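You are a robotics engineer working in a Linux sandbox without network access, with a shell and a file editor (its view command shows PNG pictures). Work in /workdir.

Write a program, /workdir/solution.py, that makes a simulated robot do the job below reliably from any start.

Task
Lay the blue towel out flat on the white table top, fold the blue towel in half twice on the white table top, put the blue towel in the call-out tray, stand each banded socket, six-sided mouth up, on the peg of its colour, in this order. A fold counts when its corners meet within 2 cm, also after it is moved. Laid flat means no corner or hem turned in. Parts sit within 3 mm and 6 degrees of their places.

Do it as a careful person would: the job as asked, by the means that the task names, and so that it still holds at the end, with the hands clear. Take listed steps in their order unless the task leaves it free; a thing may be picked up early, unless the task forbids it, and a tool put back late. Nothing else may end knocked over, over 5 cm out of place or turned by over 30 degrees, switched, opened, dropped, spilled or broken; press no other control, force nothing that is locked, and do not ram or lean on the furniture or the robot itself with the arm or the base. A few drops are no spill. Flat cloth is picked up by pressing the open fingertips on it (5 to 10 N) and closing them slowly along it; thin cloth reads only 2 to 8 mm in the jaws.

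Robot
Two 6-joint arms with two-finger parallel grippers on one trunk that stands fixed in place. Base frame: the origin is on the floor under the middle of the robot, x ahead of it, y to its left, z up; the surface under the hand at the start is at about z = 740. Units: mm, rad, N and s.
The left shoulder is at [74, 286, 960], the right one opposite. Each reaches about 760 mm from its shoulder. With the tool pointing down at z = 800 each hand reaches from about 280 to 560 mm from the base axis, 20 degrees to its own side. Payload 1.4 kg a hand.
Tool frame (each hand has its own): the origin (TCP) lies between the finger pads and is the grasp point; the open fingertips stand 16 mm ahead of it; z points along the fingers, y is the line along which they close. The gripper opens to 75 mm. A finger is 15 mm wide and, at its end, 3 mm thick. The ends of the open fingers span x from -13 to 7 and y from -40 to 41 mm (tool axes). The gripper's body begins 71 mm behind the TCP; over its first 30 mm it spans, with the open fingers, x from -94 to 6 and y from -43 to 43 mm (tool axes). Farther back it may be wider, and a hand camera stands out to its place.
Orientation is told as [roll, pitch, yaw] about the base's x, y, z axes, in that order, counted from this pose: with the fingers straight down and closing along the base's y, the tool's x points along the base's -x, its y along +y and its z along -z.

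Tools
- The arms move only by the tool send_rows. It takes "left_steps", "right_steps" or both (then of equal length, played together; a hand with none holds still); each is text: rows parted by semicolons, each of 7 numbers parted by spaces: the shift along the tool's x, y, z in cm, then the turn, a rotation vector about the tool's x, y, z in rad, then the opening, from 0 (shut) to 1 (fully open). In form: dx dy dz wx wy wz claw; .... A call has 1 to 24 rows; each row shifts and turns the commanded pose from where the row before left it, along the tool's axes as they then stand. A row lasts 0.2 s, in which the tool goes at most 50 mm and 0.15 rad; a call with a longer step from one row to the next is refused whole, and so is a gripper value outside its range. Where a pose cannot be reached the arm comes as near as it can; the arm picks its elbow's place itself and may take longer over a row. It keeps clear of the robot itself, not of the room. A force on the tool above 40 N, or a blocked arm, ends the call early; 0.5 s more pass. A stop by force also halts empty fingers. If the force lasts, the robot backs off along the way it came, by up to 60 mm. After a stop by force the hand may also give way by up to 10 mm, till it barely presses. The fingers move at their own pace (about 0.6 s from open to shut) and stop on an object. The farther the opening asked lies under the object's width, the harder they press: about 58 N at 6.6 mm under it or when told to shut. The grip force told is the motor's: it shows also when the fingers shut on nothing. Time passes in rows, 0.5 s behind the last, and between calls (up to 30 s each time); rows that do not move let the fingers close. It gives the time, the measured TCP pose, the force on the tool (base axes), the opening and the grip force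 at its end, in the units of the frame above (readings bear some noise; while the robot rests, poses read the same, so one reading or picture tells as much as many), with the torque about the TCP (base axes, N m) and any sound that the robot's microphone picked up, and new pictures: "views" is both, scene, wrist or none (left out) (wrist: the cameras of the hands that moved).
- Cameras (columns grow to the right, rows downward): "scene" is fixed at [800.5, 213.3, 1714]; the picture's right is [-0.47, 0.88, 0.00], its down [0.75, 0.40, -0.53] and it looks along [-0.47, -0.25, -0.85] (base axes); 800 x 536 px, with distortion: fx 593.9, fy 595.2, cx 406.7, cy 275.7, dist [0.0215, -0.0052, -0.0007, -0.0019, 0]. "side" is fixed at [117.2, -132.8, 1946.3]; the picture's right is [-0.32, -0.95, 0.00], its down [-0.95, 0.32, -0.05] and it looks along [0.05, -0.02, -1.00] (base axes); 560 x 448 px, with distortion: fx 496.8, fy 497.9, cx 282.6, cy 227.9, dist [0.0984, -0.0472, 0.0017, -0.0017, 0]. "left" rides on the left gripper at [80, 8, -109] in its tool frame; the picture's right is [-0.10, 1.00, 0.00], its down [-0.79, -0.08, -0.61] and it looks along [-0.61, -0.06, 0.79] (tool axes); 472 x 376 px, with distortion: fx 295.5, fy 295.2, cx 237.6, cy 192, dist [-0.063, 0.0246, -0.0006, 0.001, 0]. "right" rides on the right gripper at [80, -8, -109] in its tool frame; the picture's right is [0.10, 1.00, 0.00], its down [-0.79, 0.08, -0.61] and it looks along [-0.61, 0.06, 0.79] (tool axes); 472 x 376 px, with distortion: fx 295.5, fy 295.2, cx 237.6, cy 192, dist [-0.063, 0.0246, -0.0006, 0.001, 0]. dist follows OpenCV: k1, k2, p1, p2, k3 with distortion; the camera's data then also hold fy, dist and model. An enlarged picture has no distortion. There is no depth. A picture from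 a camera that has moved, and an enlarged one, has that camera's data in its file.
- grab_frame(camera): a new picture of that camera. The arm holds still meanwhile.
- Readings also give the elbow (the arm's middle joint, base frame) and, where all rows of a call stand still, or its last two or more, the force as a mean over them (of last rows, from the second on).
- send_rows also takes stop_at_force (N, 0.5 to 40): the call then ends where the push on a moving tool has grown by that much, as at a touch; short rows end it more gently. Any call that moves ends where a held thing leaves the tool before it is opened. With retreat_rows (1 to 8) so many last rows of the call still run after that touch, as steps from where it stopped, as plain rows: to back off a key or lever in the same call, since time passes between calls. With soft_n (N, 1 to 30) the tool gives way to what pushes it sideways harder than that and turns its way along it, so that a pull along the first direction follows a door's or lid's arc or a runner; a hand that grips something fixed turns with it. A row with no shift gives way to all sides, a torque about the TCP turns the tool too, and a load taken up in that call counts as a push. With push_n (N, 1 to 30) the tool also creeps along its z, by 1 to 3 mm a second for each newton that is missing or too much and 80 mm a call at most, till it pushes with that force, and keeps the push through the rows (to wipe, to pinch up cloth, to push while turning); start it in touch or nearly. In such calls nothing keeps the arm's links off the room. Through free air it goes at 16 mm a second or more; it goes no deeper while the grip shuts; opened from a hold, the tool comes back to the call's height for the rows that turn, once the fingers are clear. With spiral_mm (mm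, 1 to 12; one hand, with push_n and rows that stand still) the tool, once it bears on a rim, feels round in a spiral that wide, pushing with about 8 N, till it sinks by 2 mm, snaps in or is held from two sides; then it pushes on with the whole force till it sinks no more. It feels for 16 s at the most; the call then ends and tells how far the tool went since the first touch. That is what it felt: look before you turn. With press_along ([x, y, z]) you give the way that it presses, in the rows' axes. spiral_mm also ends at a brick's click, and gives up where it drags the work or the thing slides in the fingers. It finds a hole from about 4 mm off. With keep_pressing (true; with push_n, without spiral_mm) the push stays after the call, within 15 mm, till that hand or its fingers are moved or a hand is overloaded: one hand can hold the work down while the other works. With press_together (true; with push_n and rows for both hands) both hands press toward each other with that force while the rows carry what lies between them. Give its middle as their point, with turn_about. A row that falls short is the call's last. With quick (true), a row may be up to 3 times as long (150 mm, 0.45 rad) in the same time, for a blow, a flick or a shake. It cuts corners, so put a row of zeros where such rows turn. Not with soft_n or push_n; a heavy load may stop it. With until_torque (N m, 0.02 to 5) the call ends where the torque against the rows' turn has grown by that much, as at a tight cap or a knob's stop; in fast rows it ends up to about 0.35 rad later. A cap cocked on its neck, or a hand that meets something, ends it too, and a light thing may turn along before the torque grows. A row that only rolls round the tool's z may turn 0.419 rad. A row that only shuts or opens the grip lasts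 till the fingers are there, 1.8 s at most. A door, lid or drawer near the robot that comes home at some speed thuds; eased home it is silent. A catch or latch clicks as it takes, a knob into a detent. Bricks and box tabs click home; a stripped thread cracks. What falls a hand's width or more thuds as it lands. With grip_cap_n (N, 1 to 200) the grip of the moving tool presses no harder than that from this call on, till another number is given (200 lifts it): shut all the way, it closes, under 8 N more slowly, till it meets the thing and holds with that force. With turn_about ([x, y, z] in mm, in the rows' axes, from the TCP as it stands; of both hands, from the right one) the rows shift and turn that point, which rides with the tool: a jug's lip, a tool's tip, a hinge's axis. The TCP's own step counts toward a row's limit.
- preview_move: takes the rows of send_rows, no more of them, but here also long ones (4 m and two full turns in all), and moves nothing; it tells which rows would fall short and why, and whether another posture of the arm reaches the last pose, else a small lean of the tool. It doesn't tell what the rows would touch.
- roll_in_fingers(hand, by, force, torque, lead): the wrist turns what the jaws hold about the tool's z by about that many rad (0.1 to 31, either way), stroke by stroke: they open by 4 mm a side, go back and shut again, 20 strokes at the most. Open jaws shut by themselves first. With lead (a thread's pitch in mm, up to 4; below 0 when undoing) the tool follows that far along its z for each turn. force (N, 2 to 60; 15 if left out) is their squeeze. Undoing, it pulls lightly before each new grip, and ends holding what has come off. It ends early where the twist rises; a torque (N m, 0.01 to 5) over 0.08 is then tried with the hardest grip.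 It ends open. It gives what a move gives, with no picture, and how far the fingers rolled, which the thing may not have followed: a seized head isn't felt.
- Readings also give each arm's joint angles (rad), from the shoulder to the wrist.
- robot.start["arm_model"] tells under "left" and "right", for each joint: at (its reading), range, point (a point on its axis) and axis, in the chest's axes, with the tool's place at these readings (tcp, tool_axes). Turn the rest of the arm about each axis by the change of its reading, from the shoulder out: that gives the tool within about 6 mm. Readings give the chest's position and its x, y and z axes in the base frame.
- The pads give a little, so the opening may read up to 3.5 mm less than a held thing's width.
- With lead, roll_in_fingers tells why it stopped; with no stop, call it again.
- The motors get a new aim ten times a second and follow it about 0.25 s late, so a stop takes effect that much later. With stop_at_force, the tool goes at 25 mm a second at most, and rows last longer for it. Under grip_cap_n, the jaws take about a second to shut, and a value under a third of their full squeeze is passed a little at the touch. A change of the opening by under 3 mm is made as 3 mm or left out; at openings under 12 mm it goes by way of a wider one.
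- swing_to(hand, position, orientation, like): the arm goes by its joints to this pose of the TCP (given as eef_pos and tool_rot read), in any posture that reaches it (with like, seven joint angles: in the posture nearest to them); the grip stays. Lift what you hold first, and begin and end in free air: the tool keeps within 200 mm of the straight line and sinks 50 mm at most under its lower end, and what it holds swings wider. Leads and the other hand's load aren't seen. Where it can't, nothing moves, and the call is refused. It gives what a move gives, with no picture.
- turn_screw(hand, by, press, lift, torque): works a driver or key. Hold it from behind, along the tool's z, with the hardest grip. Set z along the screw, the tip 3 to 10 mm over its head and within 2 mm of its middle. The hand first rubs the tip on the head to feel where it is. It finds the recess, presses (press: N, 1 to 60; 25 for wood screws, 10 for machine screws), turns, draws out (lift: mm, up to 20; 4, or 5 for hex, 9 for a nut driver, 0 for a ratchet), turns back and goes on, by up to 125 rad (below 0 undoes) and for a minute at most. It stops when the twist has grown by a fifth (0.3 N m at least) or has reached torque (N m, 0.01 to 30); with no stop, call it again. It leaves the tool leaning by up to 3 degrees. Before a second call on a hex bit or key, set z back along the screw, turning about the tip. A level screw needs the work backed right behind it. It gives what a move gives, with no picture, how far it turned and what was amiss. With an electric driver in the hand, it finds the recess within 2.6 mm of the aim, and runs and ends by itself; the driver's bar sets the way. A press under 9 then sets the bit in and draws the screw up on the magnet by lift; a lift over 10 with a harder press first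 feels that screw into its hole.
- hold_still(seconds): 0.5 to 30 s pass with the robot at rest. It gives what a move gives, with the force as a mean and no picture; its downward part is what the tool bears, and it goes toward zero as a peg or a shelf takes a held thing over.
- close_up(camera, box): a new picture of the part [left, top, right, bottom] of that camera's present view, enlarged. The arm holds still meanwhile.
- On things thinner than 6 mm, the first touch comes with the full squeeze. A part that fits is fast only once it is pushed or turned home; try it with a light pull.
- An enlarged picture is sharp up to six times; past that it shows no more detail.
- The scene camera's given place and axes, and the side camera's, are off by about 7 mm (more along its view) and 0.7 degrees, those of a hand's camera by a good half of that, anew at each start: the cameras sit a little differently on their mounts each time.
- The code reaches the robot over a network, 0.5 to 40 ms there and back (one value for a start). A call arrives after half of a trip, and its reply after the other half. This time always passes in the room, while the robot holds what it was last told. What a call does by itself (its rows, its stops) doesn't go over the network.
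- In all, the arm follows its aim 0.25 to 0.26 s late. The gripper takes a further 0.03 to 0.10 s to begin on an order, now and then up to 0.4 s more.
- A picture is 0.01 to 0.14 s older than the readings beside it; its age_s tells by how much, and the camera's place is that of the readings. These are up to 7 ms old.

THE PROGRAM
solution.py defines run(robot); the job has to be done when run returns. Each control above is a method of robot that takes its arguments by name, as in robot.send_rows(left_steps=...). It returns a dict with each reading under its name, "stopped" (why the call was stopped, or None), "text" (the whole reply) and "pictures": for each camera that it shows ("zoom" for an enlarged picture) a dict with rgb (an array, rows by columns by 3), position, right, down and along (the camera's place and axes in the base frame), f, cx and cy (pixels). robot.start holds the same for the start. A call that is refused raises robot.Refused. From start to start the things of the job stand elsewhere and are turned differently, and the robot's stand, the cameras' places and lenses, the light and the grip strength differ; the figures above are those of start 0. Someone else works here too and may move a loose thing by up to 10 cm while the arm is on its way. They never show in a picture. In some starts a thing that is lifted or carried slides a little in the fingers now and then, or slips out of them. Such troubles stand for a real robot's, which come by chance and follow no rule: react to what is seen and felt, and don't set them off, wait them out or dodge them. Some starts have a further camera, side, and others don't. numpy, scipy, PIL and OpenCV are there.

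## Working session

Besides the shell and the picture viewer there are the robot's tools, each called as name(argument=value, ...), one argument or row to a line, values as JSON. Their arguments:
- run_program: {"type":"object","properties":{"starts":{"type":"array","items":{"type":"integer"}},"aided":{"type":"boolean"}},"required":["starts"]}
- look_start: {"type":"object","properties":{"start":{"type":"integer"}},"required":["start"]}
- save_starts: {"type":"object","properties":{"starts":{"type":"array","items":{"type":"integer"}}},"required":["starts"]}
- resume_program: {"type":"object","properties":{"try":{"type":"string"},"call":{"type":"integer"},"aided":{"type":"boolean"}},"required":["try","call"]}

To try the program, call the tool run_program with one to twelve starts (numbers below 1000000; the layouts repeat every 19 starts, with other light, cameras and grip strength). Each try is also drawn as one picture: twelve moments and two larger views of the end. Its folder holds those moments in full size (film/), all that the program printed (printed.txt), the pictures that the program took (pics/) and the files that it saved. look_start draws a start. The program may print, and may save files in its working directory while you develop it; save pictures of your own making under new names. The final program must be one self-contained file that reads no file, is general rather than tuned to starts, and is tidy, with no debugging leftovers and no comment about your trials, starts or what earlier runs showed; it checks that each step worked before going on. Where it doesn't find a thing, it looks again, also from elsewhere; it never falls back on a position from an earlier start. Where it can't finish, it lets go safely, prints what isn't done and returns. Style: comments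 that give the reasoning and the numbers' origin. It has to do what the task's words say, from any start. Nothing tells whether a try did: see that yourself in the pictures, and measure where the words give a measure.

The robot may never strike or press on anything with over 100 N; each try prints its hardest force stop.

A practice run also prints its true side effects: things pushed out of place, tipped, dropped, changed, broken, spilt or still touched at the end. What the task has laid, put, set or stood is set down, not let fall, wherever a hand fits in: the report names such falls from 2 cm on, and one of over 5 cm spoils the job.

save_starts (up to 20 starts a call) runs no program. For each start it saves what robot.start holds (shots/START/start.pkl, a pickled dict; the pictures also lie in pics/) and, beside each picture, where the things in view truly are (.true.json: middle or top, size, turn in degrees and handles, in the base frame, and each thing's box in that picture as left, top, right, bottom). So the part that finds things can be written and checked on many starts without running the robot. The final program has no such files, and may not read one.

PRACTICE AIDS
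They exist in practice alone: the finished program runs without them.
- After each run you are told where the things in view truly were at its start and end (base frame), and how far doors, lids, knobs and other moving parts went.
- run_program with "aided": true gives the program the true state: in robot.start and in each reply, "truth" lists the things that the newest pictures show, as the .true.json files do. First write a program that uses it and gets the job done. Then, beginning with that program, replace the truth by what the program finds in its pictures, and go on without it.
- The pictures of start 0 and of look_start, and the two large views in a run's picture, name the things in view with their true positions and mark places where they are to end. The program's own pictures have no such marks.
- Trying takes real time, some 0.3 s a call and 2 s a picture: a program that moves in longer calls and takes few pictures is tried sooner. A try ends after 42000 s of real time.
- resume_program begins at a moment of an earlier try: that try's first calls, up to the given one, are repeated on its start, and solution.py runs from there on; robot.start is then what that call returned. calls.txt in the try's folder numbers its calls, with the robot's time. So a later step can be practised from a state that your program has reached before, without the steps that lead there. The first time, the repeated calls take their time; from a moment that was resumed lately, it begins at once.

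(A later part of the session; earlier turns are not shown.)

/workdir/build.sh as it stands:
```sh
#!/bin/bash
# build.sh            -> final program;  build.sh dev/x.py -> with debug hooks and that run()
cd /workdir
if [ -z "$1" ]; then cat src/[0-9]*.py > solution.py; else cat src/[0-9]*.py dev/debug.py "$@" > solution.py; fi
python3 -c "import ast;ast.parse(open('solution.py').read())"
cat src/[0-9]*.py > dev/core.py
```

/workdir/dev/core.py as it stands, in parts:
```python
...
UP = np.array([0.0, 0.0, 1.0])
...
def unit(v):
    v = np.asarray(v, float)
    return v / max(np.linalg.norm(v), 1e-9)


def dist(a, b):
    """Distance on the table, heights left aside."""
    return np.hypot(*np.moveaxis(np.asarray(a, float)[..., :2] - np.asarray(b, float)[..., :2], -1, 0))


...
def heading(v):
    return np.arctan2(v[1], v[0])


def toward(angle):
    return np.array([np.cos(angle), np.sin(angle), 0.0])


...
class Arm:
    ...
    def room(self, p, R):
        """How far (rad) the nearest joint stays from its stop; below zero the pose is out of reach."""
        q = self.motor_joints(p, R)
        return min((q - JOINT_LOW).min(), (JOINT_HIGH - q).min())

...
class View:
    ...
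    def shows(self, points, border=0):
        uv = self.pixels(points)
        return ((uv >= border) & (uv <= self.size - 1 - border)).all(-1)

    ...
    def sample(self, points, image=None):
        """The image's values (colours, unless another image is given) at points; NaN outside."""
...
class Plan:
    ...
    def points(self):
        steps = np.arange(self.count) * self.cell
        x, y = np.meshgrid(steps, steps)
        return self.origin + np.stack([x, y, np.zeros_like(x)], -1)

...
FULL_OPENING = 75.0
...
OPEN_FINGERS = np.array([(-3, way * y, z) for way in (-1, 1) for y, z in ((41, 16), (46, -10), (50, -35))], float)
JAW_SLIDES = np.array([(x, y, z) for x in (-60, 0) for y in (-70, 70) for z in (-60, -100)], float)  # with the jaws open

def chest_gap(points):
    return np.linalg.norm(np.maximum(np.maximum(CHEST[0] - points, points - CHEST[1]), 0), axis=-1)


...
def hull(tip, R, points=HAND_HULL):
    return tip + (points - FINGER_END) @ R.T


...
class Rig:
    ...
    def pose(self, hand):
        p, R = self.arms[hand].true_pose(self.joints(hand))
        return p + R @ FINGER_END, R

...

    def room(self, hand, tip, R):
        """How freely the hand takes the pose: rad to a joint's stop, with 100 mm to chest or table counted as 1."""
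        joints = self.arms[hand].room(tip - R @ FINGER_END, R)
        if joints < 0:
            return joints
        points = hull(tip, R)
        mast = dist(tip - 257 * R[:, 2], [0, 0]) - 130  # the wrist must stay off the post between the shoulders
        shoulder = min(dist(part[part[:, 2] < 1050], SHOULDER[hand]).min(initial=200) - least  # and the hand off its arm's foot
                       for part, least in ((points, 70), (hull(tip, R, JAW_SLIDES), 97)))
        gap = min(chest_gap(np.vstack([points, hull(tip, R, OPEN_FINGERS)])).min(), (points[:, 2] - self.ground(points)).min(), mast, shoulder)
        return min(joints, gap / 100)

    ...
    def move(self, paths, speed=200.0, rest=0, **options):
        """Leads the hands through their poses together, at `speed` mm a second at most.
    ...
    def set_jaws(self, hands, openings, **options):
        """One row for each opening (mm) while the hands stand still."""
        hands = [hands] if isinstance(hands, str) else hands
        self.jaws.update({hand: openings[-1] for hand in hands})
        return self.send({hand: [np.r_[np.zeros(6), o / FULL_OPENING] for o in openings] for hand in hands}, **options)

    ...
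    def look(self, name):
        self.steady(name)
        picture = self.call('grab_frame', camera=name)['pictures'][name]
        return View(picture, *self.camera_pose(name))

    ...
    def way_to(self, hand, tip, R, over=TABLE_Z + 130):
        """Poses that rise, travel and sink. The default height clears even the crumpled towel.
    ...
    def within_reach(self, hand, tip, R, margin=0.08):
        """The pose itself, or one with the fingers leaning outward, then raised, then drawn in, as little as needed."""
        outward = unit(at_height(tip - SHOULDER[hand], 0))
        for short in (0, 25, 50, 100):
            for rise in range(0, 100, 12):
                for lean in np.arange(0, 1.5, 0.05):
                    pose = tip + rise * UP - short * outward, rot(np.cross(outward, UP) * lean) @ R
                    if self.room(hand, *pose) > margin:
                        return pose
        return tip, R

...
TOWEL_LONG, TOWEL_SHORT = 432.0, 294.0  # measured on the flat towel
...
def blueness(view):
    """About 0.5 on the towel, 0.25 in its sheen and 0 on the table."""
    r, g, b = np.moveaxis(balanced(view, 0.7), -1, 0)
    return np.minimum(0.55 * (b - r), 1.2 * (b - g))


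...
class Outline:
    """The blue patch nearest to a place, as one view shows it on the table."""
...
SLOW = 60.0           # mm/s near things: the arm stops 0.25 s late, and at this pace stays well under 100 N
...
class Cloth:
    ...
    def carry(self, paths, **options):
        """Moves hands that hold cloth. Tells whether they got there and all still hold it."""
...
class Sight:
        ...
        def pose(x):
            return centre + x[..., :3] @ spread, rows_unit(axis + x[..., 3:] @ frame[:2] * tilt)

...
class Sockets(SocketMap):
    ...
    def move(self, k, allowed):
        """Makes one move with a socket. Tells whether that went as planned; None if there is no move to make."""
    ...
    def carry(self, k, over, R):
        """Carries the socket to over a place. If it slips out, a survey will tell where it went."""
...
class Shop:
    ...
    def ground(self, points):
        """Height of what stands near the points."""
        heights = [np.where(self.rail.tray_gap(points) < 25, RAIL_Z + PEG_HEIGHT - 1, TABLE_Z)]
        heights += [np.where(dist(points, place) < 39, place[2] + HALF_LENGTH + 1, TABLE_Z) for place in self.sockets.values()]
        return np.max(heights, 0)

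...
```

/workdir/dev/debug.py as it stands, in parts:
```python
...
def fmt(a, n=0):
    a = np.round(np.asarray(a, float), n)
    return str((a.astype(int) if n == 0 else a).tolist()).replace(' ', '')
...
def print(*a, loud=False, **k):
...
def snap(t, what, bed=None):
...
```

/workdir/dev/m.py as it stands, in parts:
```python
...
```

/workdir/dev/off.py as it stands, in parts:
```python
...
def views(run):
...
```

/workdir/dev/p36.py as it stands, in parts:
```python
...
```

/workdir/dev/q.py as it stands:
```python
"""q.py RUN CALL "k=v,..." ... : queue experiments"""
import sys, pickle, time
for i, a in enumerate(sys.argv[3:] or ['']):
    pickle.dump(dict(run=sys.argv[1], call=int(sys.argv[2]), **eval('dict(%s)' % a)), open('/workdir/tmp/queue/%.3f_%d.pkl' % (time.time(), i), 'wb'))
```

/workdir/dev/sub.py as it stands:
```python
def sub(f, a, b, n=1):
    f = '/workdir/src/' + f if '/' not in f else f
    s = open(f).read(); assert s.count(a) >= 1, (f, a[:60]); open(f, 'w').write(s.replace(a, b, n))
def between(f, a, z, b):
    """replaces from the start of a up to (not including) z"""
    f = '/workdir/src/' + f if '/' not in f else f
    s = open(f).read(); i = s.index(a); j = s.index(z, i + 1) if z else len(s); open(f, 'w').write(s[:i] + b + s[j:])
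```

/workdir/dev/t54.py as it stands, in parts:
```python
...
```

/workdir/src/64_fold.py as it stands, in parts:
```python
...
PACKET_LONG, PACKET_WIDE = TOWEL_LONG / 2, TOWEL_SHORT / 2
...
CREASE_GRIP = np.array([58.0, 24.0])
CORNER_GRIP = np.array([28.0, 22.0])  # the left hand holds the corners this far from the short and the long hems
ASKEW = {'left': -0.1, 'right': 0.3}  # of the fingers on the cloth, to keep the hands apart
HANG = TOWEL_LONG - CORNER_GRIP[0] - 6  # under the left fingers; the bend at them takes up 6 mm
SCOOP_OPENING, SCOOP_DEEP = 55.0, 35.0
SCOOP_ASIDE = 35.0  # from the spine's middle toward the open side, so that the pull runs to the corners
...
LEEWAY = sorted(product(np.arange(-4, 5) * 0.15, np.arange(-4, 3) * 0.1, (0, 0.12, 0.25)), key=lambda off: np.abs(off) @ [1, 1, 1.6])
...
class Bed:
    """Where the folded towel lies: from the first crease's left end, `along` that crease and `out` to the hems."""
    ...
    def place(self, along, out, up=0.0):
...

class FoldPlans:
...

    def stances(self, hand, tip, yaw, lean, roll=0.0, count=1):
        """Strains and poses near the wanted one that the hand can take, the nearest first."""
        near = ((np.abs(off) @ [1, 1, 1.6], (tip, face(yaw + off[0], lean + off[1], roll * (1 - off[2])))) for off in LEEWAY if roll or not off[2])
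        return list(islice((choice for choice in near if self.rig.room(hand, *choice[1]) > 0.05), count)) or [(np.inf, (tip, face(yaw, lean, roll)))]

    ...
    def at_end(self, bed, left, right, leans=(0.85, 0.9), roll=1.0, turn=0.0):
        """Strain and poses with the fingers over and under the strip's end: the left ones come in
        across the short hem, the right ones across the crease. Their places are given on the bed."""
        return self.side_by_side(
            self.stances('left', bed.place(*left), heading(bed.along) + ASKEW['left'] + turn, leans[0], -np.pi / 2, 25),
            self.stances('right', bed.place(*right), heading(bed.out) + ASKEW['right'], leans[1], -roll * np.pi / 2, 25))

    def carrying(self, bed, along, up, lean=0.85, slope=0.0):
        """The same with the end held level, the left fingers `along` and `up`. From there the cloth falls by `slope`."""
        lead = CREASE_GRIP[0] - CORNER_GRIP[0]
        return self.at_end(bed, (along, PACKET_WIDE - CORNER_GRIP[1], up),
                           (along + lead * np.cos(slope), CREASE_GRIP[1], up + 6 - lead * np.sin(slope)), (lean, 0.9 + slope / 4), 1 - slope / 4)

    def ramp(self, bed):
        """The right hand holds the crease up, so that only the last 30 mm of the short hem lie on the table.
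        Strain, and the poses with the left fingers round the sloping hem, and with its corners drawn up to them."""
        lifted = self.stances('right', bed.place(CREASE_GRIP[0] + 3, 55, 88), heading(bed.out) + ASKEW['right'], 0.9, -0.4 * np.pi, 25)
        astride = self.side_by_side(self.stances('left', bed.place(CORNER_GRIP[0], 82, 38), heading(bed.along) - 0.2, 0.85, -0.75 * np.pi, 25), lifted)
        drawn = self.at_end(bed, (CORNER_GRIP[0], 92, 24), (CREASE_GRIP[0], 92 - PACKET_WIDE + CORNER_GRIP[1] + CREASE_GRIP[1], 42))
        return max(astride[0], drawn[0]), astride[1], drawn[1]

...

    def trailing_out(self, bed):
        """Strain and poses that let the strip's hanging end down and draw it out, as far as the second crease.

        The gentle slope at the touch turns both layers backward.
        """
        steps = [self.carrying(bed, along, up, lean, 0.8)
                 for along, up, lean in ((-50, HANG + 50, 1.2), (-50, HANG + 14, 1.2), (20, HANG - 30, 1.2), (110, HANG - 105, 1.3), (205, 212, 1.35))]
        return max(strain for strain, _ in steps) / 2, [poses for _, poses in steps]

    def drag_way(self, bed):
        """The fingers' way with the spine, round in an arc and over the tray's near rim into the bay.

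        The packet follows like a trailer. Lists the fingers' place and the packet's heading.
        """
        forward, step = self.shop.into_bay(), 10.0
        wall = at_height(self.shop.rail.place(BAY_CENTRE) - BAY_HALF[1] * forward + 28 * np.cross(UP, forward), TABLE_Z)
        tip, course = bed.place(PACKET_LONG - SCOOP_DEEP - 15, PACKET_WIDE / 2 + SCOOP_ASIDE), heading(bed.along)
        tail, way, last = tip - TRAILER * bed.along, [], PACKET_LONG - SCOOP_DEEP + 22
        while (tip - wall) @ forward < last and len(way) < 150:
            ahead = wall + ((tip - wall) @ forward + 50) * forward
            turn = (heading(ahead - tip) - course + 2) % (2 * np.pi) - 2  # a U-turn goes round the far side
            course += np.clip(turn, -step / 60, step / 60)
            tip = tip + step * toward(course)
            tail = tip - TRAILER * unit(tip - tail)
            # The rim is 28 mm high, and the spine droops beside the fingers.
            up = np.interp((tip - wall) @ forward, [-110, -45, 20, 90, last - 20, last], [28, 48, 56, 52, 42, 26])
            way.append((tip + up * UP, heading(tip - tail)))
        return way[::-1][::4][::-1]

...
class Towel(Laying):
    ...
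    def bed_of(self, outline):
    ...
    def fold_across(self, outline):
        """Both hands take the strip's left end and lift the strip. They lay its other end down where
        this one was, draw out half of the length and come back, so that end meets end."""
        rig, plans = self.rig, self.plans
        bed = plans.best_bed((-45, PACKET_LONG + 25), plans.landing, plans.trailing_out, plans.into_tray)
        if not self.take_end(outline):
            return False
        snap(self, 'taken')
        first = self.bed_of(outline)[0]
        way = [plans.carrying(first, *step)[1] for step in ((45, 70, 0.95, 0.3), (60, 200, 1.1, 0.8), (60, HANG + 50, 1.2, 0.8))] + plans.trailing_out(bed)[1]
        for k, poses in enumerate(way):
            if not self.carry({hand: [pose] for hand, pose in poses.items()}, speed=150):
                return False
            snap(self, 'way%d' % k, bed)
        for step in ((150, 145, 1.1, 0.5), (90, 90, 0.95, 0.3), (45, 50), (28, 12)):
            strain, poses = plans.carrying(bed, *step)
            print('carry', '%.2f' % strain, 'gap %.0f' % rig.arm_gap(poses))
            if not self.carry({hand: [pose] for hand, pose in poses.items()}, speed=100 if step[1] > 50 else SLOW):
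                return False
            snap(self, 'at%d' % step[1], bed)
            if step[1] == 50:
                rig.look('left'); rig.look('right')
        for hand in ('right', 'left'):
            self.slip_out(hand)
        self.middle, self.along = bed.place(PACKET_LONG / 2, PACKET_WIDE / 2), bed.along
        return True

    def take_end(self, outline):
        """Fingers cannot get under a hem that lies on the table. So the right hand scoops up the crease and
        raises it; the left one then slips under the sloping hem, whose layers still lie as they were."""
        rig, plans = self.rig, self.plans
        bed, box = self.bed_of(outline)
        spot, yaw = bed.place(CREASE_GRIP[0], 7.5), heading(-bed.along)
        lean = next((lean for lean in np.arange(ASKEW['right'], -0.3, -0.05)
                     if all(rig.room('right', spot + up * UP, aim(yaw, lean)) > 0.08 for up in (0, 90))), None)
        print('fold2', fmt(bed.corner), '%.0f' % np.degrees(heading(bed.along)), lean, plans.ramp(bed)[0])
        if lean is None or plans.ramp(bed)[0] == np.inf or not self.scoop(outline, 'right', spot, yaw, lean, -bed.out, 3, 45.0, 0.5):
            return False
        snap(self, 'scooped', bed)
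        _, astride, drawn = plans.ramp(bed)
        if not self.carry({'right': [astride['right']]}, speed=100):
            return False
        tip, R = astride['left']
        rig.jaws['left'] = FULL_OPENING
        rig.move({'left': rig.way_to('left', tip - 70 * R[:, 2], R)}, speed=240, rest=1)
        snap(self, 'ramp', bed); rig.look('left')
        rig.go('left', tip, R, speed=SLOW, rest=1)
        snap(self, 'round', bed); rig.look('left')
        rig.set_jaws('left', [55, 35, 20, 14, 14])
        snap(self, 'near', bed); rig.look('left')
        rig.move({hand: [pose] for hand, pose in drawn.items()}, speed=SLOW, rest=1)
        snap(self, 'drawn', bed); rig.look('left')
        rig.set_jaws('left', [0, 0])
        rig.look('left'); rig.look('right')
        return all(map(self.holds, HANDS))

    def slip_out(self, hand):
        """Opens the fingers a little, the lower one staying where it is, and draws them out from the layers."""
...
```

```bash
cd /workdir/dev; cat > /tmp/e.py <<'EOF'
from sub import *
between('64_fold.py', "    def carrying(self, bed, along, up", "    def ramp(self, bed):", '''    def carrying(self, bed, along, up, lean=0.85, slope=0.0, depth=CORNER_GRIP[0]):
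        """The same with the short hem held level, the left fingers `along` and `up` and `depth` over it.

        From them the cloth falls by `slope`. Each millimetre that the right ones are off then slants a hanging strip by half a degree.
        """
        lead = CREASE_GRIP[0] + 7 - depth  # the cloth leaves the right fingers by their edge
        strain, poses = self.at_end(bed, (along, PACKET_WIDE - CORNER_GRIP[1], up),
                                    (along + lead * np.cos(slope) - 7, CREASE_GRIP[1], up + 6 * np.cos(slope) - (lead + 11) * np.sin(slope)),
                                    (lean, 0.9 + slope / 8), 1 - slope / 8)
        tip, R = poses['right']
        poses['right'] = tip + (11 + CREASE_GRIP[1] * R[2, 2]) * np.sin(slope) * UP, R  # it hangs from the crease, behind their tips
        return strain, poses

''')
sub('64_fold.py', "drawn = self.at_end(bed, (CORNER_GRIP[0], 92, 24), (CREASE_GRIP[0], 92 - PACKET_WIDE + CORNER_GRIP[1] + CREASE_GRIP[1], 42))",
 "drawn = self.at_end(bed, (CORNER_GRIP[0] + 6, 92, 24), (CREASE_GRIP[0] - 7, 92 - PACKET_WIDE + CORNER_GRIP[1] + CREASE_GRIP[1], 42))")
between('64_fold.py', "    def trailing_out(self, bed):", "    def drag_way(self, bed):", '''    def trailing_out(self, bed, depth=CORNER_GRIP[0]):
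        """Strain and poses that let the strip's hanging end down and draw it out, as far as the second crease.

        The gentle slope at the touch turns both layers backward.
        """
        hang = TOWEL_LONG - depth - 6  # the bend at the fingers takes up 6 mm
        steps = [self.carrying(bed, along, up, lean, np.pi / 2, depth)
                 for along, up, lean in ((-50, hang + 50, 1.2), (-50, hang + 14, 1.2), (20, hang - 30, 1.2), (110, hang - 105, 1.3), (205, hang - 186, 1.35))]
        return max(strain for strain, _ in steps) / 2, [poses for _, poses in steps]

''')
sub('64_fold.py', "HANG = TOWEL_LONG - CORNER_GRIP[0] - 6  # under the left fingers; the bend at them takes up 6 mm\n", "")
between('64_fold.py', "        snap(self, 'taken')", "    def take_end(self, outline):", '''        first, depth = self.bed_of(outline)[0], self.grip_depth()
        snap(self, 'taken'); print('depth %.0f' % depth, loud=True)
        if depth < 8:
            return False
        way = [plans.carrying(first, *step, depth)[1] for step in ((45, 70, 0.95, 0.3), (60, 200, 1.1, 1.1), (60, TOWEL_LONG + 15, 1.2, np.pi / 2))] + plans.trailing_out(bed, depth)[1]
        way += [plans.carrying(bed, *step, depth)[1] for step in ((150, 145, 1.1, 0.9), (100, 100, 0.9, 0.5), (60, 72, 0.6, 0.3))]
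        for k, poses in enumerate(way):
            if not self.carry({hand: [pose] for hand, pose in poses.items()}, speed=150):
                return False
            if k in (2, 3, 4, 5, 7, 10): snap(self, 'way%d' % k, bed)
        rig.look('right')
        bed = self.lying_end(bed)
        if bed is None:
            return False
        for along, up, slope in ((depth + 8, 35, 0.1), (depth, 12, 0)):
            if not self.carry({hand: [pose] for hand, pose in plans.carrying(bed, along, up, 0.85, slope, depth)[1].items()}, speed=SLOW):
                return False
            snap(self, 'at%d' % up, bed)
        for hand in ('right', 'left'):
            self.slip_out(hand)
        self.middle, self.along = bed.place(PACKET_LONG / 2, PACKET_WIDE / 2), bed.along
        return True

    def grip_depth(self):
        """How far the left fingers reach over the short hem: the right camera sees it run into them."""
        view, (tip, R) = self.rig.look('right'), self.rig.pose('left')
        back = np.arange(-20.0, 60)
        blue = np.nan_to_num(view.sample(tip + 16 * R[:, 0] - back[:, None] * R[:, 2], blueness(view))) > 0.17
        return back[np.cumsum(blue - 0.5).argmax()]

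    def lying_end(self, bed):
        """The bed as the left camera sees the strip's other end lie, or None if that is not near its place."""
        near = Outline(self.rig.look('left'), bed.place(0, PACKET_WIDE - 30), 110, self.shop.rail.covers, least_area=1200)
        if not near.found:
            return None
        rim = near.rim[near.view.shows(near.rim, 6) & ((near.rim - bed.corner) @ bed.along < 45)]
        corner = rim[(rim @ (0.6 * bed.out - bed.along)).argmax()] if len(rim) else bed.corner
        hem = rim[(np.abs((rim - corner) @ bed.out + 50) < 40) & (np.abs((rim - corner) @ bed.along) < 25)]
        print('lying end', fmt([(corner - bed.corner) @ w for w in (bed.along, bed.out)]), len(hem), loud=True)
        if len(hem) < 30 or dist(corner, bed.place(0, PACKET_WIDE)) > 70:
            return None
        out = unit(np.median(corner - hem, 0))
        print('  turned %.1f' % np.degrees(heading(out) - heading(bed.out)), loud=True)
        return Bed(corner - PACKET_WIDE * out, np.cross(out, UP))

''')
sub('64_fold.py', "snap(self, 'round', bed); rig.look('left')\n", "pass\n")
sub('64_fold.py', "snap(self, 'near', bed); rig.look('left')\n", "pass\n")
sub('64_fold.py', "        rig.look('left'); rig.look('right')\n        return all", "        return all")
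EOF
PYTHONPATH=. python3 /tmp/e.py; cd ..; ./build.sh dev/p36.py; cd dev; python3 t54.py 0 7 5 11; python3 q.py 065_start7 150 "done=0,last=2,loud=True"
```

```text
0 bed 1.27 [318,-189,740] -85 [0.8,0.47] 2s gaps [76, 71]
0 bed 1.86 [316,-169,740] -85 [0.35,0.6,0.91] 10s gaps [91, 88, 91, 95, 73, 78]
7 bed 1.05 [285,-189,740] -55 [0.75,0.3] 7s gaps [70, 72]
7 bed 1.98 [283,-209,740] -55 [0.65,0.2,1.13] 21s gaps [88, 88, 88, 88, 76, 84]
5 bed 1.78 [285,-190,740] -85 [1.44,0.33] 7s gaps [70, 69]
5 bed 2.97 [285,-250,740] -55 [0.8,0.5,1.66] 22s gaps [88, 88, 76, 75, 70, 75]
11 bed 0.52 [315,60,740] -85 [0.52,0.0] 12s gaps [69, 75]
11 bed 1.77 [295,100,740] -70 [0.1,0.15,1.52] 50s gaps [80, 103, 88, 91, 93, 73]
```

resume_program(
  try="065_start7",
  call=150,
  aided=true,
)

```text
start 7: the program ran to its end; ended at 431 s after 59 calls; force stops 1, the hardest at 40 N; side effects: none; picture: runs/096_start7/film.png
truly, at the start (base frame, mm): blue towel middle [397.0, -260.0, 768.0], its own corners [[517.0, -193.0, 741.0], [432.0, -250.0, 741.0], [251.0, -316.0, 741.0], [350.0, -186.0, 741.0]], 20% lying open; white table top top [304.0, -474.0, 740.0], turned 45.0 degrees; call-out tray top [678.0, -70.0, 744.0], turned -135.0 degrees; red banded socket middle [430.0, 8.0, 755.0], turned -157.0 degrees; blue banded socket middle [424.0, -40.0, 755.0], turned -175.0 degrees; green banded socket middle [297.0, -60.0, 755.0], turned 97.0 degrees; yellow banded socket middle [515.0, 65.0, 755.0], turned 95.0 degrees; purple banded socket middle [566.0, 163.0, 755.0], turned -68.0 degrees; orange banded socket middle [576.0, 218.0, 755.0], turned 37.0 degrees; white banded socket middle [487.0, 116.0, 755.0], turned -174.0 degrees; black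 banded socket middle [262.0, -85.0, 755.0], turned -33.0 degrees; pink banded socket middle [656.0, 210.0, 755.0], turned -67.0 degrees
truly, at the end (base frame, mm): blue towel middle [444.0, -312.0, 743.0], its own corners [[636.0, -433.0, 741.0], [635.0, -428.0, 743.0], [343.0, -108.0, 742.0], [346.0, -108.0, 741.0]], 50% lying open; white table top top [304.0, -474.0, 740.0], turned 45.0 degrees; call-out tray top [678.0, -70.0, 744.0], turned -135.0 degrees; red banded socket middle [430.0, 8.0, 755.0], turned -157.0 degrees; blue banded socket middle [424.0, -40.0, 755.0], turned -175.0 degrees; green banded socket middle [297.0, -60.0, 755.0], turned 97.0 degrees; yellow banded socket middle [515.0, 65.0, 755.0], turned 95.0 degrees; purple banded socket middle [566.0, 163.0, 755.0], turned -68.0 degrees; orange banded socket middle [576.0, 218.0, 755.0], turned 37.0 degrees; white banded socket middle [487.0, 116.0, 755.0], turned -174.0 degrees; black banded socket middle [262.0, -85.0, 755.0], turned -33.0 degrees; pink banded socket middle [656.0, 210.0, 755.0], turned -67.0 degrees; folded orange t-shirt middle [-190.0, -785.0, 769.0], turned -134.0 degrees; folded orange t-shirt middle [-174.0, -793.0, 749.0], turned -136.0 degrees
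EXP {'run': '065_start7', 'call': 150, 'done': 0, 'last': 2, 'loud': True}
STEP 0 True
RES state1 t353 #175 open 0.51 d01 4 d23 5 d03 437 d12 437 d02 440 d13 433
ok True
SNAP scooped 187 [[435,145,1],[431,146,3],[1,152,2],[4,148,1]] r[57,30,31] o2.0 gap 536
SNAP ramp 190 [[431,139,1],[427,141,3],[-7,140,1],[-6,135,1]] l[-25,105,82] o75.1 r[61,56,86] o2.0 gap 120
SNAP drawn 196 [[416,142,1],[412,144,3],[-16,93,2],[-15,94,1]] l[34,91,24] o13.9 r[52,-8,44] o2.0 gap 73
STEP 1 False
RES state1 t431 #208 open 0.5 d01 5 d23 3 d03 436 d12 433 d02 438 d13 431
SNAP end1 209 [[416,142,1],[411,144,3],[-19,89,2],[-17,92,1]]  gap 640
ok False
```

```bash
cd /workdir/runs/096_start7; grep -A12 "SNAP scooped" log.txt | cut -c1-190; grep -i "force on" log.txt ../094_start7/log.txt | cut -c1-220; ls v19*; python3 ../../dev/m.py /tmp/o.png 3 500 v192_left.png ../095_start7/v192_left.png ../095_start7/v196_left.png v196_scene.png v198_left.png ../095_start7/v198_scene.png
```

```text
SNAP scooped 187 [[435,145,1],[431,146,3],[1,152,2],[4,148,1]] r[57,30,31] o2.0 gap 536
  #188 t397 r7 r [365,-192,827] F[0,-1,4] o2.0 g54 
  #189 t402 r24 l [355,-93,822] F[0,0,1] o75.1 g0 
SNAP ramp 190 [[431,139,1],[427,141,3],[-7,140,1],[-6,135,1]] l[-25,105,82] o75.1 r[61,56,86] o2.0 gap 120
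  #193 t406 r8 l [368,-151,789] F[-1,3,3] o74.8 g0 stopped in row 8 (left hand): the force on the tool passed its limit at 40 N (the readings are from after the 
  #194 t408 r5 l [367,-151,787] F[0,0,-1] o13.9 g0 
  #195 t411 r8 l [378,-149,764] F[-1,1,0] o13.9 g0 | r [307,-221,784] F[0,-1,3] o2.0 g54 
SNAP drawn 196 [[416,142,1],[412,144,3],[-16,93,2],[-15,94,1]] l[34,91,24] o13.9 r[52,-8,44] o2.0 gap 73
  #199 t413 r2 l [378,-150,764] F[0,2,1] o0.0 g42 
  #200 t418 r24 l [99,545,944] F[-1,-2,-1] o74.5 g0 
  #201 t419 r1 l [56,560,949] F[1,-4,-2] o74.5 g0 
  #202 t421 r6 r [307,-219,757] F[-3,-2,1] o2.0 g55 
  #203 t422 r2 r [306,-220,757] F[-3,-2,2] o47.6 g0 
log.txt:  #193 t406 r8 l [368,-151,789] F[-1,3,3] o74.8 g0 stopped in row 8 (left hand): the force on the tool passed its limit at 40 N (the readings are from after the 
../094_start7/log.txt:  #184 t380 r10 r [285,-228,745] F[-2,-1,4] o4.6 g6 stopped in row 8 (right hand): the force on the tool passed its limit at 40 N (the readings are from after the
v190_scene.png
v192_left.png
v196_scene.png
v198_left.png
```

View /tmp/o.png

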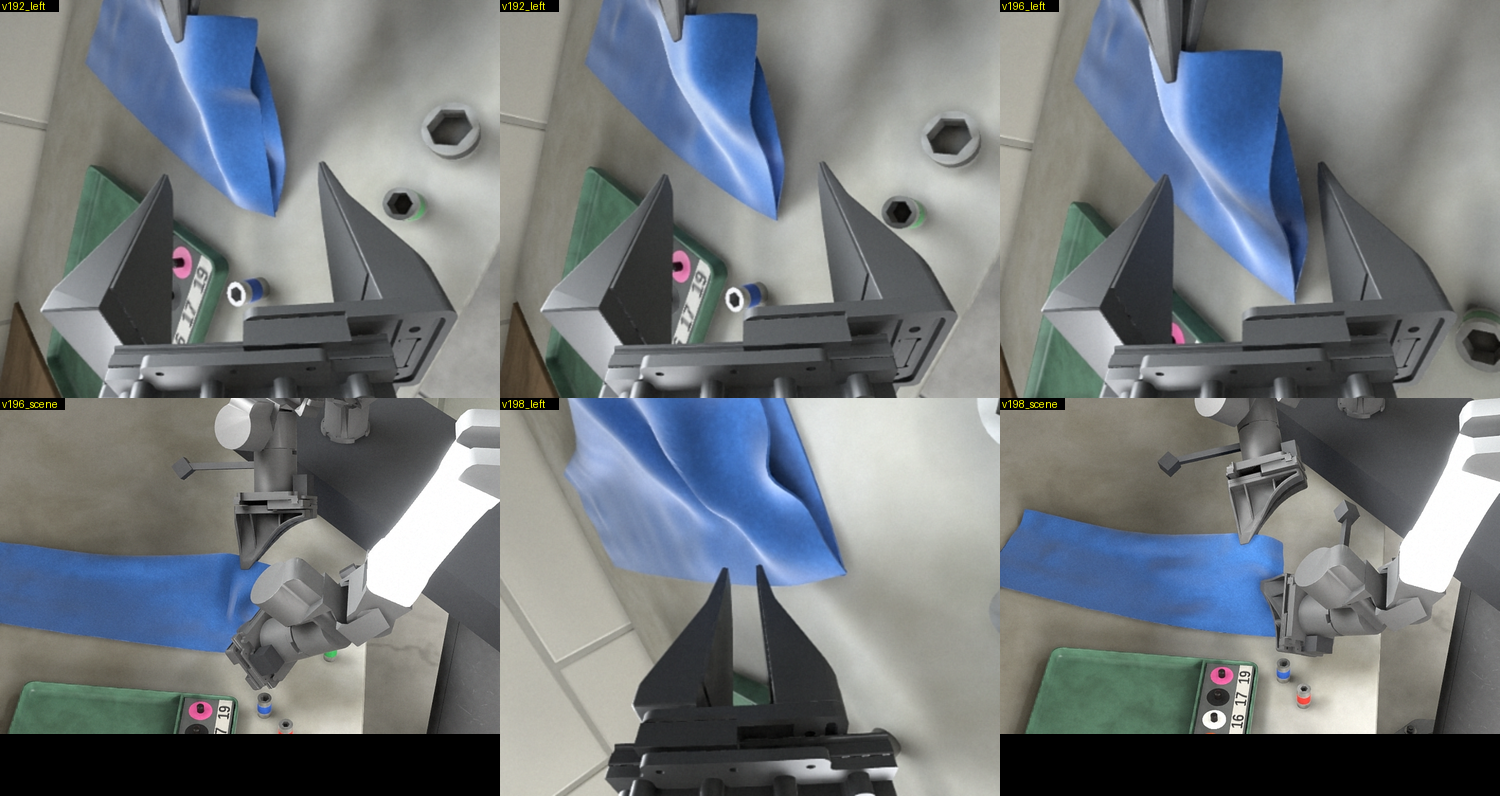

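```bash
cd /workdir/dev; cat > t60.py <<'EOF'
from off import *
V = views('095_start7')
l = [x for x in open('/workdir/runs/095_start7/log.txt') if x.startswith('fold2')][0].split()
bed = Bed(eval(l[1]), toward(np.radians(float(l[2])))); A = np.array([bed.along, bed.out, UP]); print(l)
for n in (196, 200, 204):
    tip, R = V[n].poses['left'] if hasattr(V[n], 'poses') else V[n].d['poses']['left']
    print(n, fmt(A @ (tip - bed.corner)), fmt((A @ R).T, 2))
    for P in ([-85, 70, -65], [-85, -70, -65], [-94, 43, -71], [-94, -43, -71], [-60, 70, -60], [-60, -70, -60], [-3, 39, 16], [-3, -39, 16]):
        print('   ', P, fmt(A @ (hull(tip, R, np.array([P], float))[0] - bed.corner)))
EOF
cat off.py | head -30; python3 t60.py 2>&1 | head -12
```

```text
import sys, pickle, glob, json
sys.path.insert(0, '/workdir/dev')
from core import *
np.set_printoptions(suppress=True, linewidth=200, precision=1)
def fmt(a, n=0):
    a = np.round(np.asarray(a, float), n)
    return str((a.astype(int) if n == 0 else a).tolist()).replace(' ', '')
def views(run):
    out = {}
    for d in pickle.load(open('/workdir/runs/%s/views.pkl' % run, 'rb')):
        pic = dict(d['pic']); im = cv2.imread('/workdir/runs/%s/v%03d_%s.png' % (run, d['n'], d['name']))
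        if im is None: continue
        pic['rgb'] = im[..., ::-1].copy()
        v = View(pic, d['p'], d['R']); v.d = d; v.name = d['name']; v.n = d['n']; out[d['n']] = v
    return out
def start(n): return pickle.load(open('/workdir/shots/%d/start.pkl' % n, 'rb'))
def save(name, rgb): cv2.imwrite('/workdir/tmp/' + name, np.clip(np.nan_to_num(rgb), 0, 255).astype(np.uint8)[..., ::-1])
['fold2', '[283,-178,740]', '-55', '0.3', '0.7000000000000001']
196 [31,81,47] [[0.14,-0.79,0.59],[-0.62,-0.54,-0.57],[0.77,-0.29,-0.57]]
    [-85, 70, -65] [-86,131,5]
    [-85, -70, -65] [0,207,84]
    [-94, 43, -71] [-76,154,18]
    [-94, -43, -71] [-22,201,67]
    [-60, 70, -60] [-79,110,17]
    [-60, -70, -60] [8,185,96]
    [-3, 39, 16] [7,60,25]
    [-3, -39, 16] [55,102,70]
200 [29,79,38] [[0.14,-0.8,0.58],[-0.63,-0.53,-0.58],[0.77,-0.28,-0.58]]
    [-85, 70, -65] [-89,131,-3]
```

```bash
cd /workdir; cat src/80_job.py; sed -n 30,78p src/45_table.py
```

```text
# ----------------------------------------------------------------------------------------------
# The job
# ----------------------------------------------------------------------------------------------

TIME_LIMIT = 3000.0


class Shop:
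    """What is known of the workplace: the tray, the table's edge, the sockets and the towel's lane."""

    def __init__(self, rig, calibration):
        self.rig, self.rail = rig, calibration.rail
        self.edge = TableEdge(self.rail, [fitted for name, _, fitted, _ in calibration.sightings if name in HANDS]
                              + [self.rail.seen_from(view) for view in rig.fixed.values()])
        self.sockets = {}
        self.lane = None
        self.bay_filling = 0.0
        rig.ground = self.ground

    def gap(self, points, but=None):
        """Distance on the table to the tray or the nearest socket's side."""
        gaps = [self.rail.tray_gap(points)] + [dist(points, place) - 14 for k, place in self.sockets.items() if k != but]
        return np.min(gaps, 0)

    def ground(self, points):
        """Height of what stands near the points."""
        heights = [np.where(self.rail.tray_gap(points) < 25, RAIL_Z + PEG_HEIGHT - 1, TABLE_Z)]
        heights += [np.where(dist(points, place) < 39, place[2] + HALF_LENGTH + 1, TABLE_Z) for place in self.sockets.values()]
        return np.max(heights, 0)

    def out_of_time(self):
        return self.rig.reply['clock'] > TIME_LIMIT

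    def follow_tray(self):
        """Checks in the fixed cameras whether the tray has been moved, and notes its new place if so."""
        rail, fits = self.rail, []
        for name in self.rig.fixed:
            view = self.rig.look_at(name, rail.place([(x, y, 0) for x in (-140, 120) for y in (-260, 260)]))
            score, found = search_rail(view, rail.origin, 120, rail.yaw + np.radians(np.arange(-30, 31, 3)))
            fit, shift, turn = Sight(view, found.origin).fit_rail(found, found.origin, 200)
            print('tray', name, '%.2f %.2f' % (score, fit), fmt(found.origin + shift - rail.origin, 1), '%.3f' % (found.yaw + turn - rail.yaw))
            if score > 0.2 and fit > 0.2:
                fits.append((fit, Rail(*(found.origin + shift)[:2], found.yaw + turn)))
        if fits and all(dist(found.place(PEGS), rail.place(PEGS)).max() > 6 for _, found in fits):
            self.rail = max(fits, key=lambda fit: fit[0])[1]

    def into_bay(self):
        """The bay's long axis, pointing away from the lane."""
        return self.rail.R[:, 1] * np.sign(self.rail.R[:, 1] @ (self.rail.origin - self.lane.place(0, TOWEL_LONG / 2)))

    def free_for_fingers(self, points):
        in_bay = (np.abs(self.rail.local(points) - BAY_CENTRE)[..., :2] < BAY_HALF - 15).all(-1)
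        return in_bay | (self.gap(points) > 20) & (self.edge.depth(points) > 8) & (chest_gap(at_height(points, 800)) > 10)

    def is_open_table(self, points):
        """Within the lane's length and in front of the table's middle, clear of its edge and of the chest."""
        side = (points - self.lane.origin) @ self.lane.side
        return (side < TOWEL_DIAGONAL + 30) & (self.edge.depth(points) > 15) & (self.edge.depth(points) < 620) & (points[..., 0] > CHEST[1, 0] + 5)

    def bed(self, points):
        """Height of what a thing at the points rests on: the table, the rail, or the bay's floor and what is in it."""
        on_rail = self.rail.local(points)[..., 0] < BAY_CENTRE[0] - BAY_HALF[0]
        return np.where(self.rail.tray_gap(points) > 0, TABLE_Z, np.where(on_rail, RAIL_Z, TABLE_Z + 4 + self.bay_filling))


def clear_lane(shop, sockets):
    """Chooses the towel's lane, and moves aside the sockets that the towel would sweep over."""
    sockets.survey(range(9))
    shop.lane = lane = Lane(shop.rail, shop.edge, shop.sockets.values())
    corners = [lane.place(out, side) for out in (0, lane.depth - 30) for side in (0, TOWEL_DIAGONAL)]
    corners.append(shop.rail.place(BAY_CENTRE) - BAY_HALF[1] * shop.into_bay())
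    swept = cv2.convexHull(np.float32(np.vstack([Cloth(shop).survey()[0].rim, corners])[:, :2]))
    sockets.clear(lambda place, margin: -cv2.pointPolygonTest(swept, (float(place[0]), float(place[1])), True) < SOCKET_BERTH + margin)


def let_go_safely(rig):
    """Lowers whatever is still held till it rests, and takes the hands away."""
    for hand in HANDS:
        if rig.jaws[hand] == 0 and rig.opening(hand) > 0.7:
            rig.go(hand, at_height(rig.tip(hand), min(rig.tip(hand)[2], CARRY_Z + HALF_LENGTH)), speed=100)
            rig.set_jaws(hand, [0] * 20, push_n=2.0, press_along=(rig.axes(hand).T @ -UP).tolist())
            rig.set_jaws(hand, [PINCH_OPENING] * 3)
    rig.park()


def run(robot):
    rig = Rig(robot)
    undone = 'the towel is not folded in the tray, and the sockets are not on their pegs'
    try:
        calibration = Calibration(rig)
        calibration.run()
        shop = Shop(rig, calibration)
        sockets = Sockets(shop)
        clear_lane(shop, sockets)
        Towel(shop).fold_into_tray()
        undone, shop.bay_filling = 'not all sockets are on their pegs', 10.0
        missing = sockets.stand_all()
        print('Not done: no socket stands on the peg for ' + ', '.join(missing) if missing else 'The job is done.')
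    except (GiveUp, robot.Refused) as reason:
        print('Not done: %s (%s).' % (undone, reason))
    let_go_safely(rig)

    def depth(self, points):
        return (np.asarray(points, float) - self.point) @ self.inward


class Lane:
    """Where the towel is laid out: from its near left corner, `out` runs away from the robot and
    `side` to the right. The left hand holds the left end, the right hand the right end."""

    def __init__(self, rail, edge, sockets):
        x, y, yaw = (a.reshape(-1, 1) for a in np.meshgrid(np.arange(195.0, 400, 10), np.arange(-450.0, 450, 10),
                                                           np.arange(-0.6, 0.61, 0.05)))
        origin = np.c_[x, y, 0 * x + CLOTH_Z]
        out, side = np.c_[np.cos(yaw), np.sin(yaw), 0 * x], np.c_[np.sin(yaw), -np.cos(yaw), 0 * x]
        near_left, far_left = origin, origin + TOWEL_SHORT * out
        near_right, far_right = near_left + TOWEL_DIAGONAL * side, far_left + TOWEL_DIAGONAL * side
        corners = np.array([near_left, far_left, near_right, far_right])
        beside = np.abs(rail.local(corners)[..., 1]).min(0) - TRAY_Y
        one_side = np.ptp(np.sign(rail.local(corners)[..., 1]), axis=0) == 0
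        # The gripper's body needs 30 mm before the chest; the hem between the hands needs none.
        passing = origin + side * np.clip((CHEST[0, 1] - y) / side[:, 1:2], 0, TOWEL_DIAGONAL)
        fits = one_side & (beside > 45) & (edge.depth(corners).min(0) > 30) & (passing[:, 0] > CHEST[1, 0])
        # Held up, the towel may meet the table as far out as the tray and the left arm's 725 mm allow.
        runs = np.arange(TOWEL_SHORT, LONGEST_RUN, 5)[:, None, None]
        depths = TOWEL_SHORT + 5 * np.cumprod((rail.tray_gap(origin + runs * out) > 25)
                                              & (dist(origin + runs * out + 15 * side, SHOULDER['left']) < 725), 0).sum(0)
        # The near corners are pinched, which takes 100 mm more of the reach than letting go does.
        strain = np.max([dist(near_left, SHOULDER['left']) + 100, dist(far_left, SHOULDER['left']),
                         dist(near_right, SHOULDER['right']) + 60, dist(far_right, SHOULDER['right']), dist(far_left, SHOULDER['right'])], 0)
        cost = np.maximum(strain, 560) + 0.1 * strain - depths + 60 * np.abs(yaw[:, 0]) + 1e4 * ~fits
        for socket in sockets:  # one that stands in the way has to be moved first
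            cost = cost + 8 * (self.gap_of(socket - origin, out, side) < SOCKET_BERTH)
        best = cost.argmin()
        if not fits[best]:
            raise GiveUp('there is no room on the table to lay the towel out')
        self.origin, self.out, self.side, self.depth = origin[best], out[best], side[best], depths[best]

    @staticmethod
    def gap_of(offset, out, side):
        u, v = (offset * out).sum(-1), (offset * side).sum(-1)
        return np.hypot(u - np.clip(u, 0, TOWEL_SHORT), v - np.clip(v, 0, TOWEL_DIAGONAL))

    def gap(self, points):
        return self.gap_of(points - self.origin, self.out, self.side)

    def place(self, out, side, height=0.0):
        return self.origin + out * self.out + side * self.side + height * UP
```

```bash
cd /workdir/dev; cat > /tmp/e.py <<'EOF'
from sub import *
sub('30_rig.py', '''    def room(self, hand, tip, R):''', '''    def room(self, hand, tip, R, opening=FULL_OPENING):''')
sub('30_rig.py', '''        gap = min(chest_gap(np.vstack([points, hull(tip, R, OPEN_FINGERS)])).min(), (points[:, 2] - self.ground(points)).min(), mast, shoulder)''',
'''        low = np.vstack([points, hull(tip, R, FINGER_BASES + np.sign(FINGER_BASES) * [0, opening / 2, 0])])
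        gap = min(chest_gap(np.vstack([points, hull(tip, R, OPEN_FINGERS)])).min(), (low[:, 2] - self.ground(low)).min(), mast, shoulder)''')
sub('30_rig.py', '''JAW_SLIDES = ''', '''FINGER_BASES = np.array([(x, y, -65) for x in (-88, -40, 0) for y in (-38, 38)], float)  # with the jaws shut, from pictures
JAW_SLIDES = ''')
sub('30_rig.py', "if self.room(hand, *pose) > margin:", "if self.room(hand, *pose, self.jaws[hand]) > margin:")
sub('64_fold.py', "def stances(self, hand, tip, yaw, lean, roll=0.0, count=1):", "def stances(self, hand, tip, yaw, lean, roll, opening=16.0):")
sub('64_fold.py', "for off in LEEWAY if roll or not off[2])", "for off in LEEWAY)")
sub('64_fold.py', "if self.rig.room(hand, *choice[1]) > 0.05), count))", "if self.rig.room(hand, *choice[1], opening) > 0.05), 25))")
sub('64_fold.py', ", 25),\n            self.stances('right', bed.place(*right)", "),\n            self.stances('right', bed.place(*right)")
sub('64_fold.py', "-roll * np.pi / 2, 25))", "-roll * np.pi / 2))")
sub('64_fold.py', "0.9, -0.4 * np.pi, 25)", "0.9, -0.4 * np.pi)")
sub('64_fold.py', "bed.place(CORNER_GRIP[0], 82, 38), heading(bed.along) - 0.2, 0.85, -0.75 * np.pi, 25)", "bed.place(CORNER_GRIP[0] + 10, 81, 41), heading(bed.along) - 0.15, 0.8, -0.75 * np.pi, ASTRIDE)")
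sub('64_fold.py', "ASKEW = ", "ASTRIDE = 64.0  # the left jaws' opening round the sloping hem, whose top layer bulges\nASKEW = ")
sub('64_fold.py', "        rig.jaws['left'] = FULL_OPENING\n        rig.move({'left': rig.way_to('left', tip - 70", "        rig.jaws['left'] = ASTRIDE\n        rig.move({'left': rig.way_to('left', tip - 70")
sub('64_fold.py', "        pass\n        rig.set_jaws('left', [55, 35, 20, 14, 14])\n        pass\n", "        rig.look('left')\n        rig.set_jaws('left', [45, 30, 20, 14, 14])\n        snap(self, 'near', bed); rig.look('left')\n")
EOF
PYTHONPATH=. python3 /tmp/e.py; grep -n "stances(" ../src/*.py | cut -c1-120; cd ..; ./build.sh dev/p36.py; cd dev; K=1 python3 t54.py 0 7 5 11; python3 q.py 065_start7 150 "done=0,last=2,loud=True"
```

```text
../src/64_fold.py:68:    def stances(self, hand, tip, yaw, lean, roll, opening=16.0):
../src/64_fold.py:103:            self.stances('left', bed.place(*left), heading(bed.along) + ASKEW['left'] + turn, lean
../src/64_fold.py:104:            self.stances('right', bed.place(*right), heading(bed.out) + ASKEW['right'], leans[1], 
../src/64_fold.py:122:        lifted = self.stances('right', bed.place(CREASE_GRIP[0] + 3, 55, 88), heading(bed.out) + A
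../src/64_fold.py:123:        astride = self.side_by_side(self.stances('left', bed.place(CORNER_GRIP[0] + 10, 81, 41), h
0 bed 1.48 [299,-191,740] -85 [1.09,0.38] 2s gaps [69, 70]
7 bed 1.54 [283,-209,740] -70 [1.05,0.48] 7s gaps [64, 70]
5 bed 1.78 [285,-190,740] -85 [1.44,0.33] 8s gaps [66, 69]
11 bed 0.75 [315,100,740] -85 [0.75,0.0] 12s gaps [72, 75]
```

resume_program(
  try="065_start7",
  call=150,
  aided=true,
)

```text
start 7: the program ran to its end; ended at 363 s after 26 calls; force stops 0; side effects: none; picture: runs/097_start7/film.png
truly, at the start (base frame, mm): blue towel middle [397.0, -260.0, 768.0], its own corners [[517.0, -193.0, 741.0], [432.0, -250.0, 741.0], [251.0, -316.0, 741.0], [350.0, -186.0, 741.0]], 20% lying open; white table top top [304.0, -474.0, 740.0], turned 45.0 degrees; call-out tray top [678.0, -70.0, 744.0], turned -135.0 degrees; red banded socket middle [430.0, 8.0, 755.0], turned -157.0 degrees; blue banded socket middle [424.0, -40.0, 755.0], turned -175.0 degrees; green banded socket middle [297.0, -60.0, 755.0], turned 97.0 degrees; yellow banded socket middle [515.0, 65.0, 755.0], turned 95.0 degrees; purple banded socket middle [566.0, 163.0, 755.0], turned -68.0 degrees; orange banded socket middle [576.0, 218.0, 755.0], turned 37.0 degrees; white banded socket middle [487.0, 116.0, 755.0], turned -174.0 degrees; black banded socket middle [262.0, -85.0, 755.0], turned -33.0 degrees; pink banded socket middle [656.0, 210.0, 755.0], turned -67.0 degrees
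truly, at the end (base frame, mm): blue towel middle [471.0, -308.0, 743.0], its own corners [[650.0, -451.0, 741.0], [650.0, -445.0, 743.0], [397.0, -89.0, 742.0], [397.0, -94.0, 741.0]], 51% lying open; white table top top [304.0, -474.0, 740.0], turned 45.0 degrees; call-out tray top [678.0, -70.0, 744.0], turned -135.0 degrees; red banded socket middle [430.0, 8.0, 755.0], turned -157.0 degrees; blue banded socket middle [424.0, -40.0, 755.0], turned -175.0 degrees; green banded socket middle [297.0, -60.0, 755.0], turned 97.0 degrees; yellow banded socket middle [515.0, 65.0, 755.0], turned 95.0 degrees; purple banded socket middle [566.0, 163.0, 755.0], turned -68.0 degrees; orange banded socket middle [576.0, 218.0, 755.0], turned 37.0 degrees; white banded socket middle [487.0, 116.0, 755.0], turned -174.0 degrees; black banded socket middle [262.0, -85.0, 755.0], turned -33.0 degrees; pink banded socket middle [656.0, 210.0, 755.0], turned -67.0 degrees; folded orange t-shirt middle [-190.0, -785.0, 769.0], turned -134.0 degrees; folded orange t-shirt middle [-174.0, -793.0, 749.0], turned -136.0 degrees
EXP {'run': '065_start7', 'call': 150, 'done': 0, 'last': 2, 'loud': True}
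STEP 0 True
RES state1 t363 #175 open 0.51 d01 6 d23 5 d03 438 d12 437 d02 442 d13 433
ok True
CRASH _bed((-45, PACKET_LONG + 25), plans.landing, plans.trailing_out, plans.into_tray)   File "solution.py", line 1578, in best_bed     raise GiveUp('there is no place on the table where both hands can fold the towel') <run_path>.GiveUp: there is no place on the table where both hands can fold the towel
```

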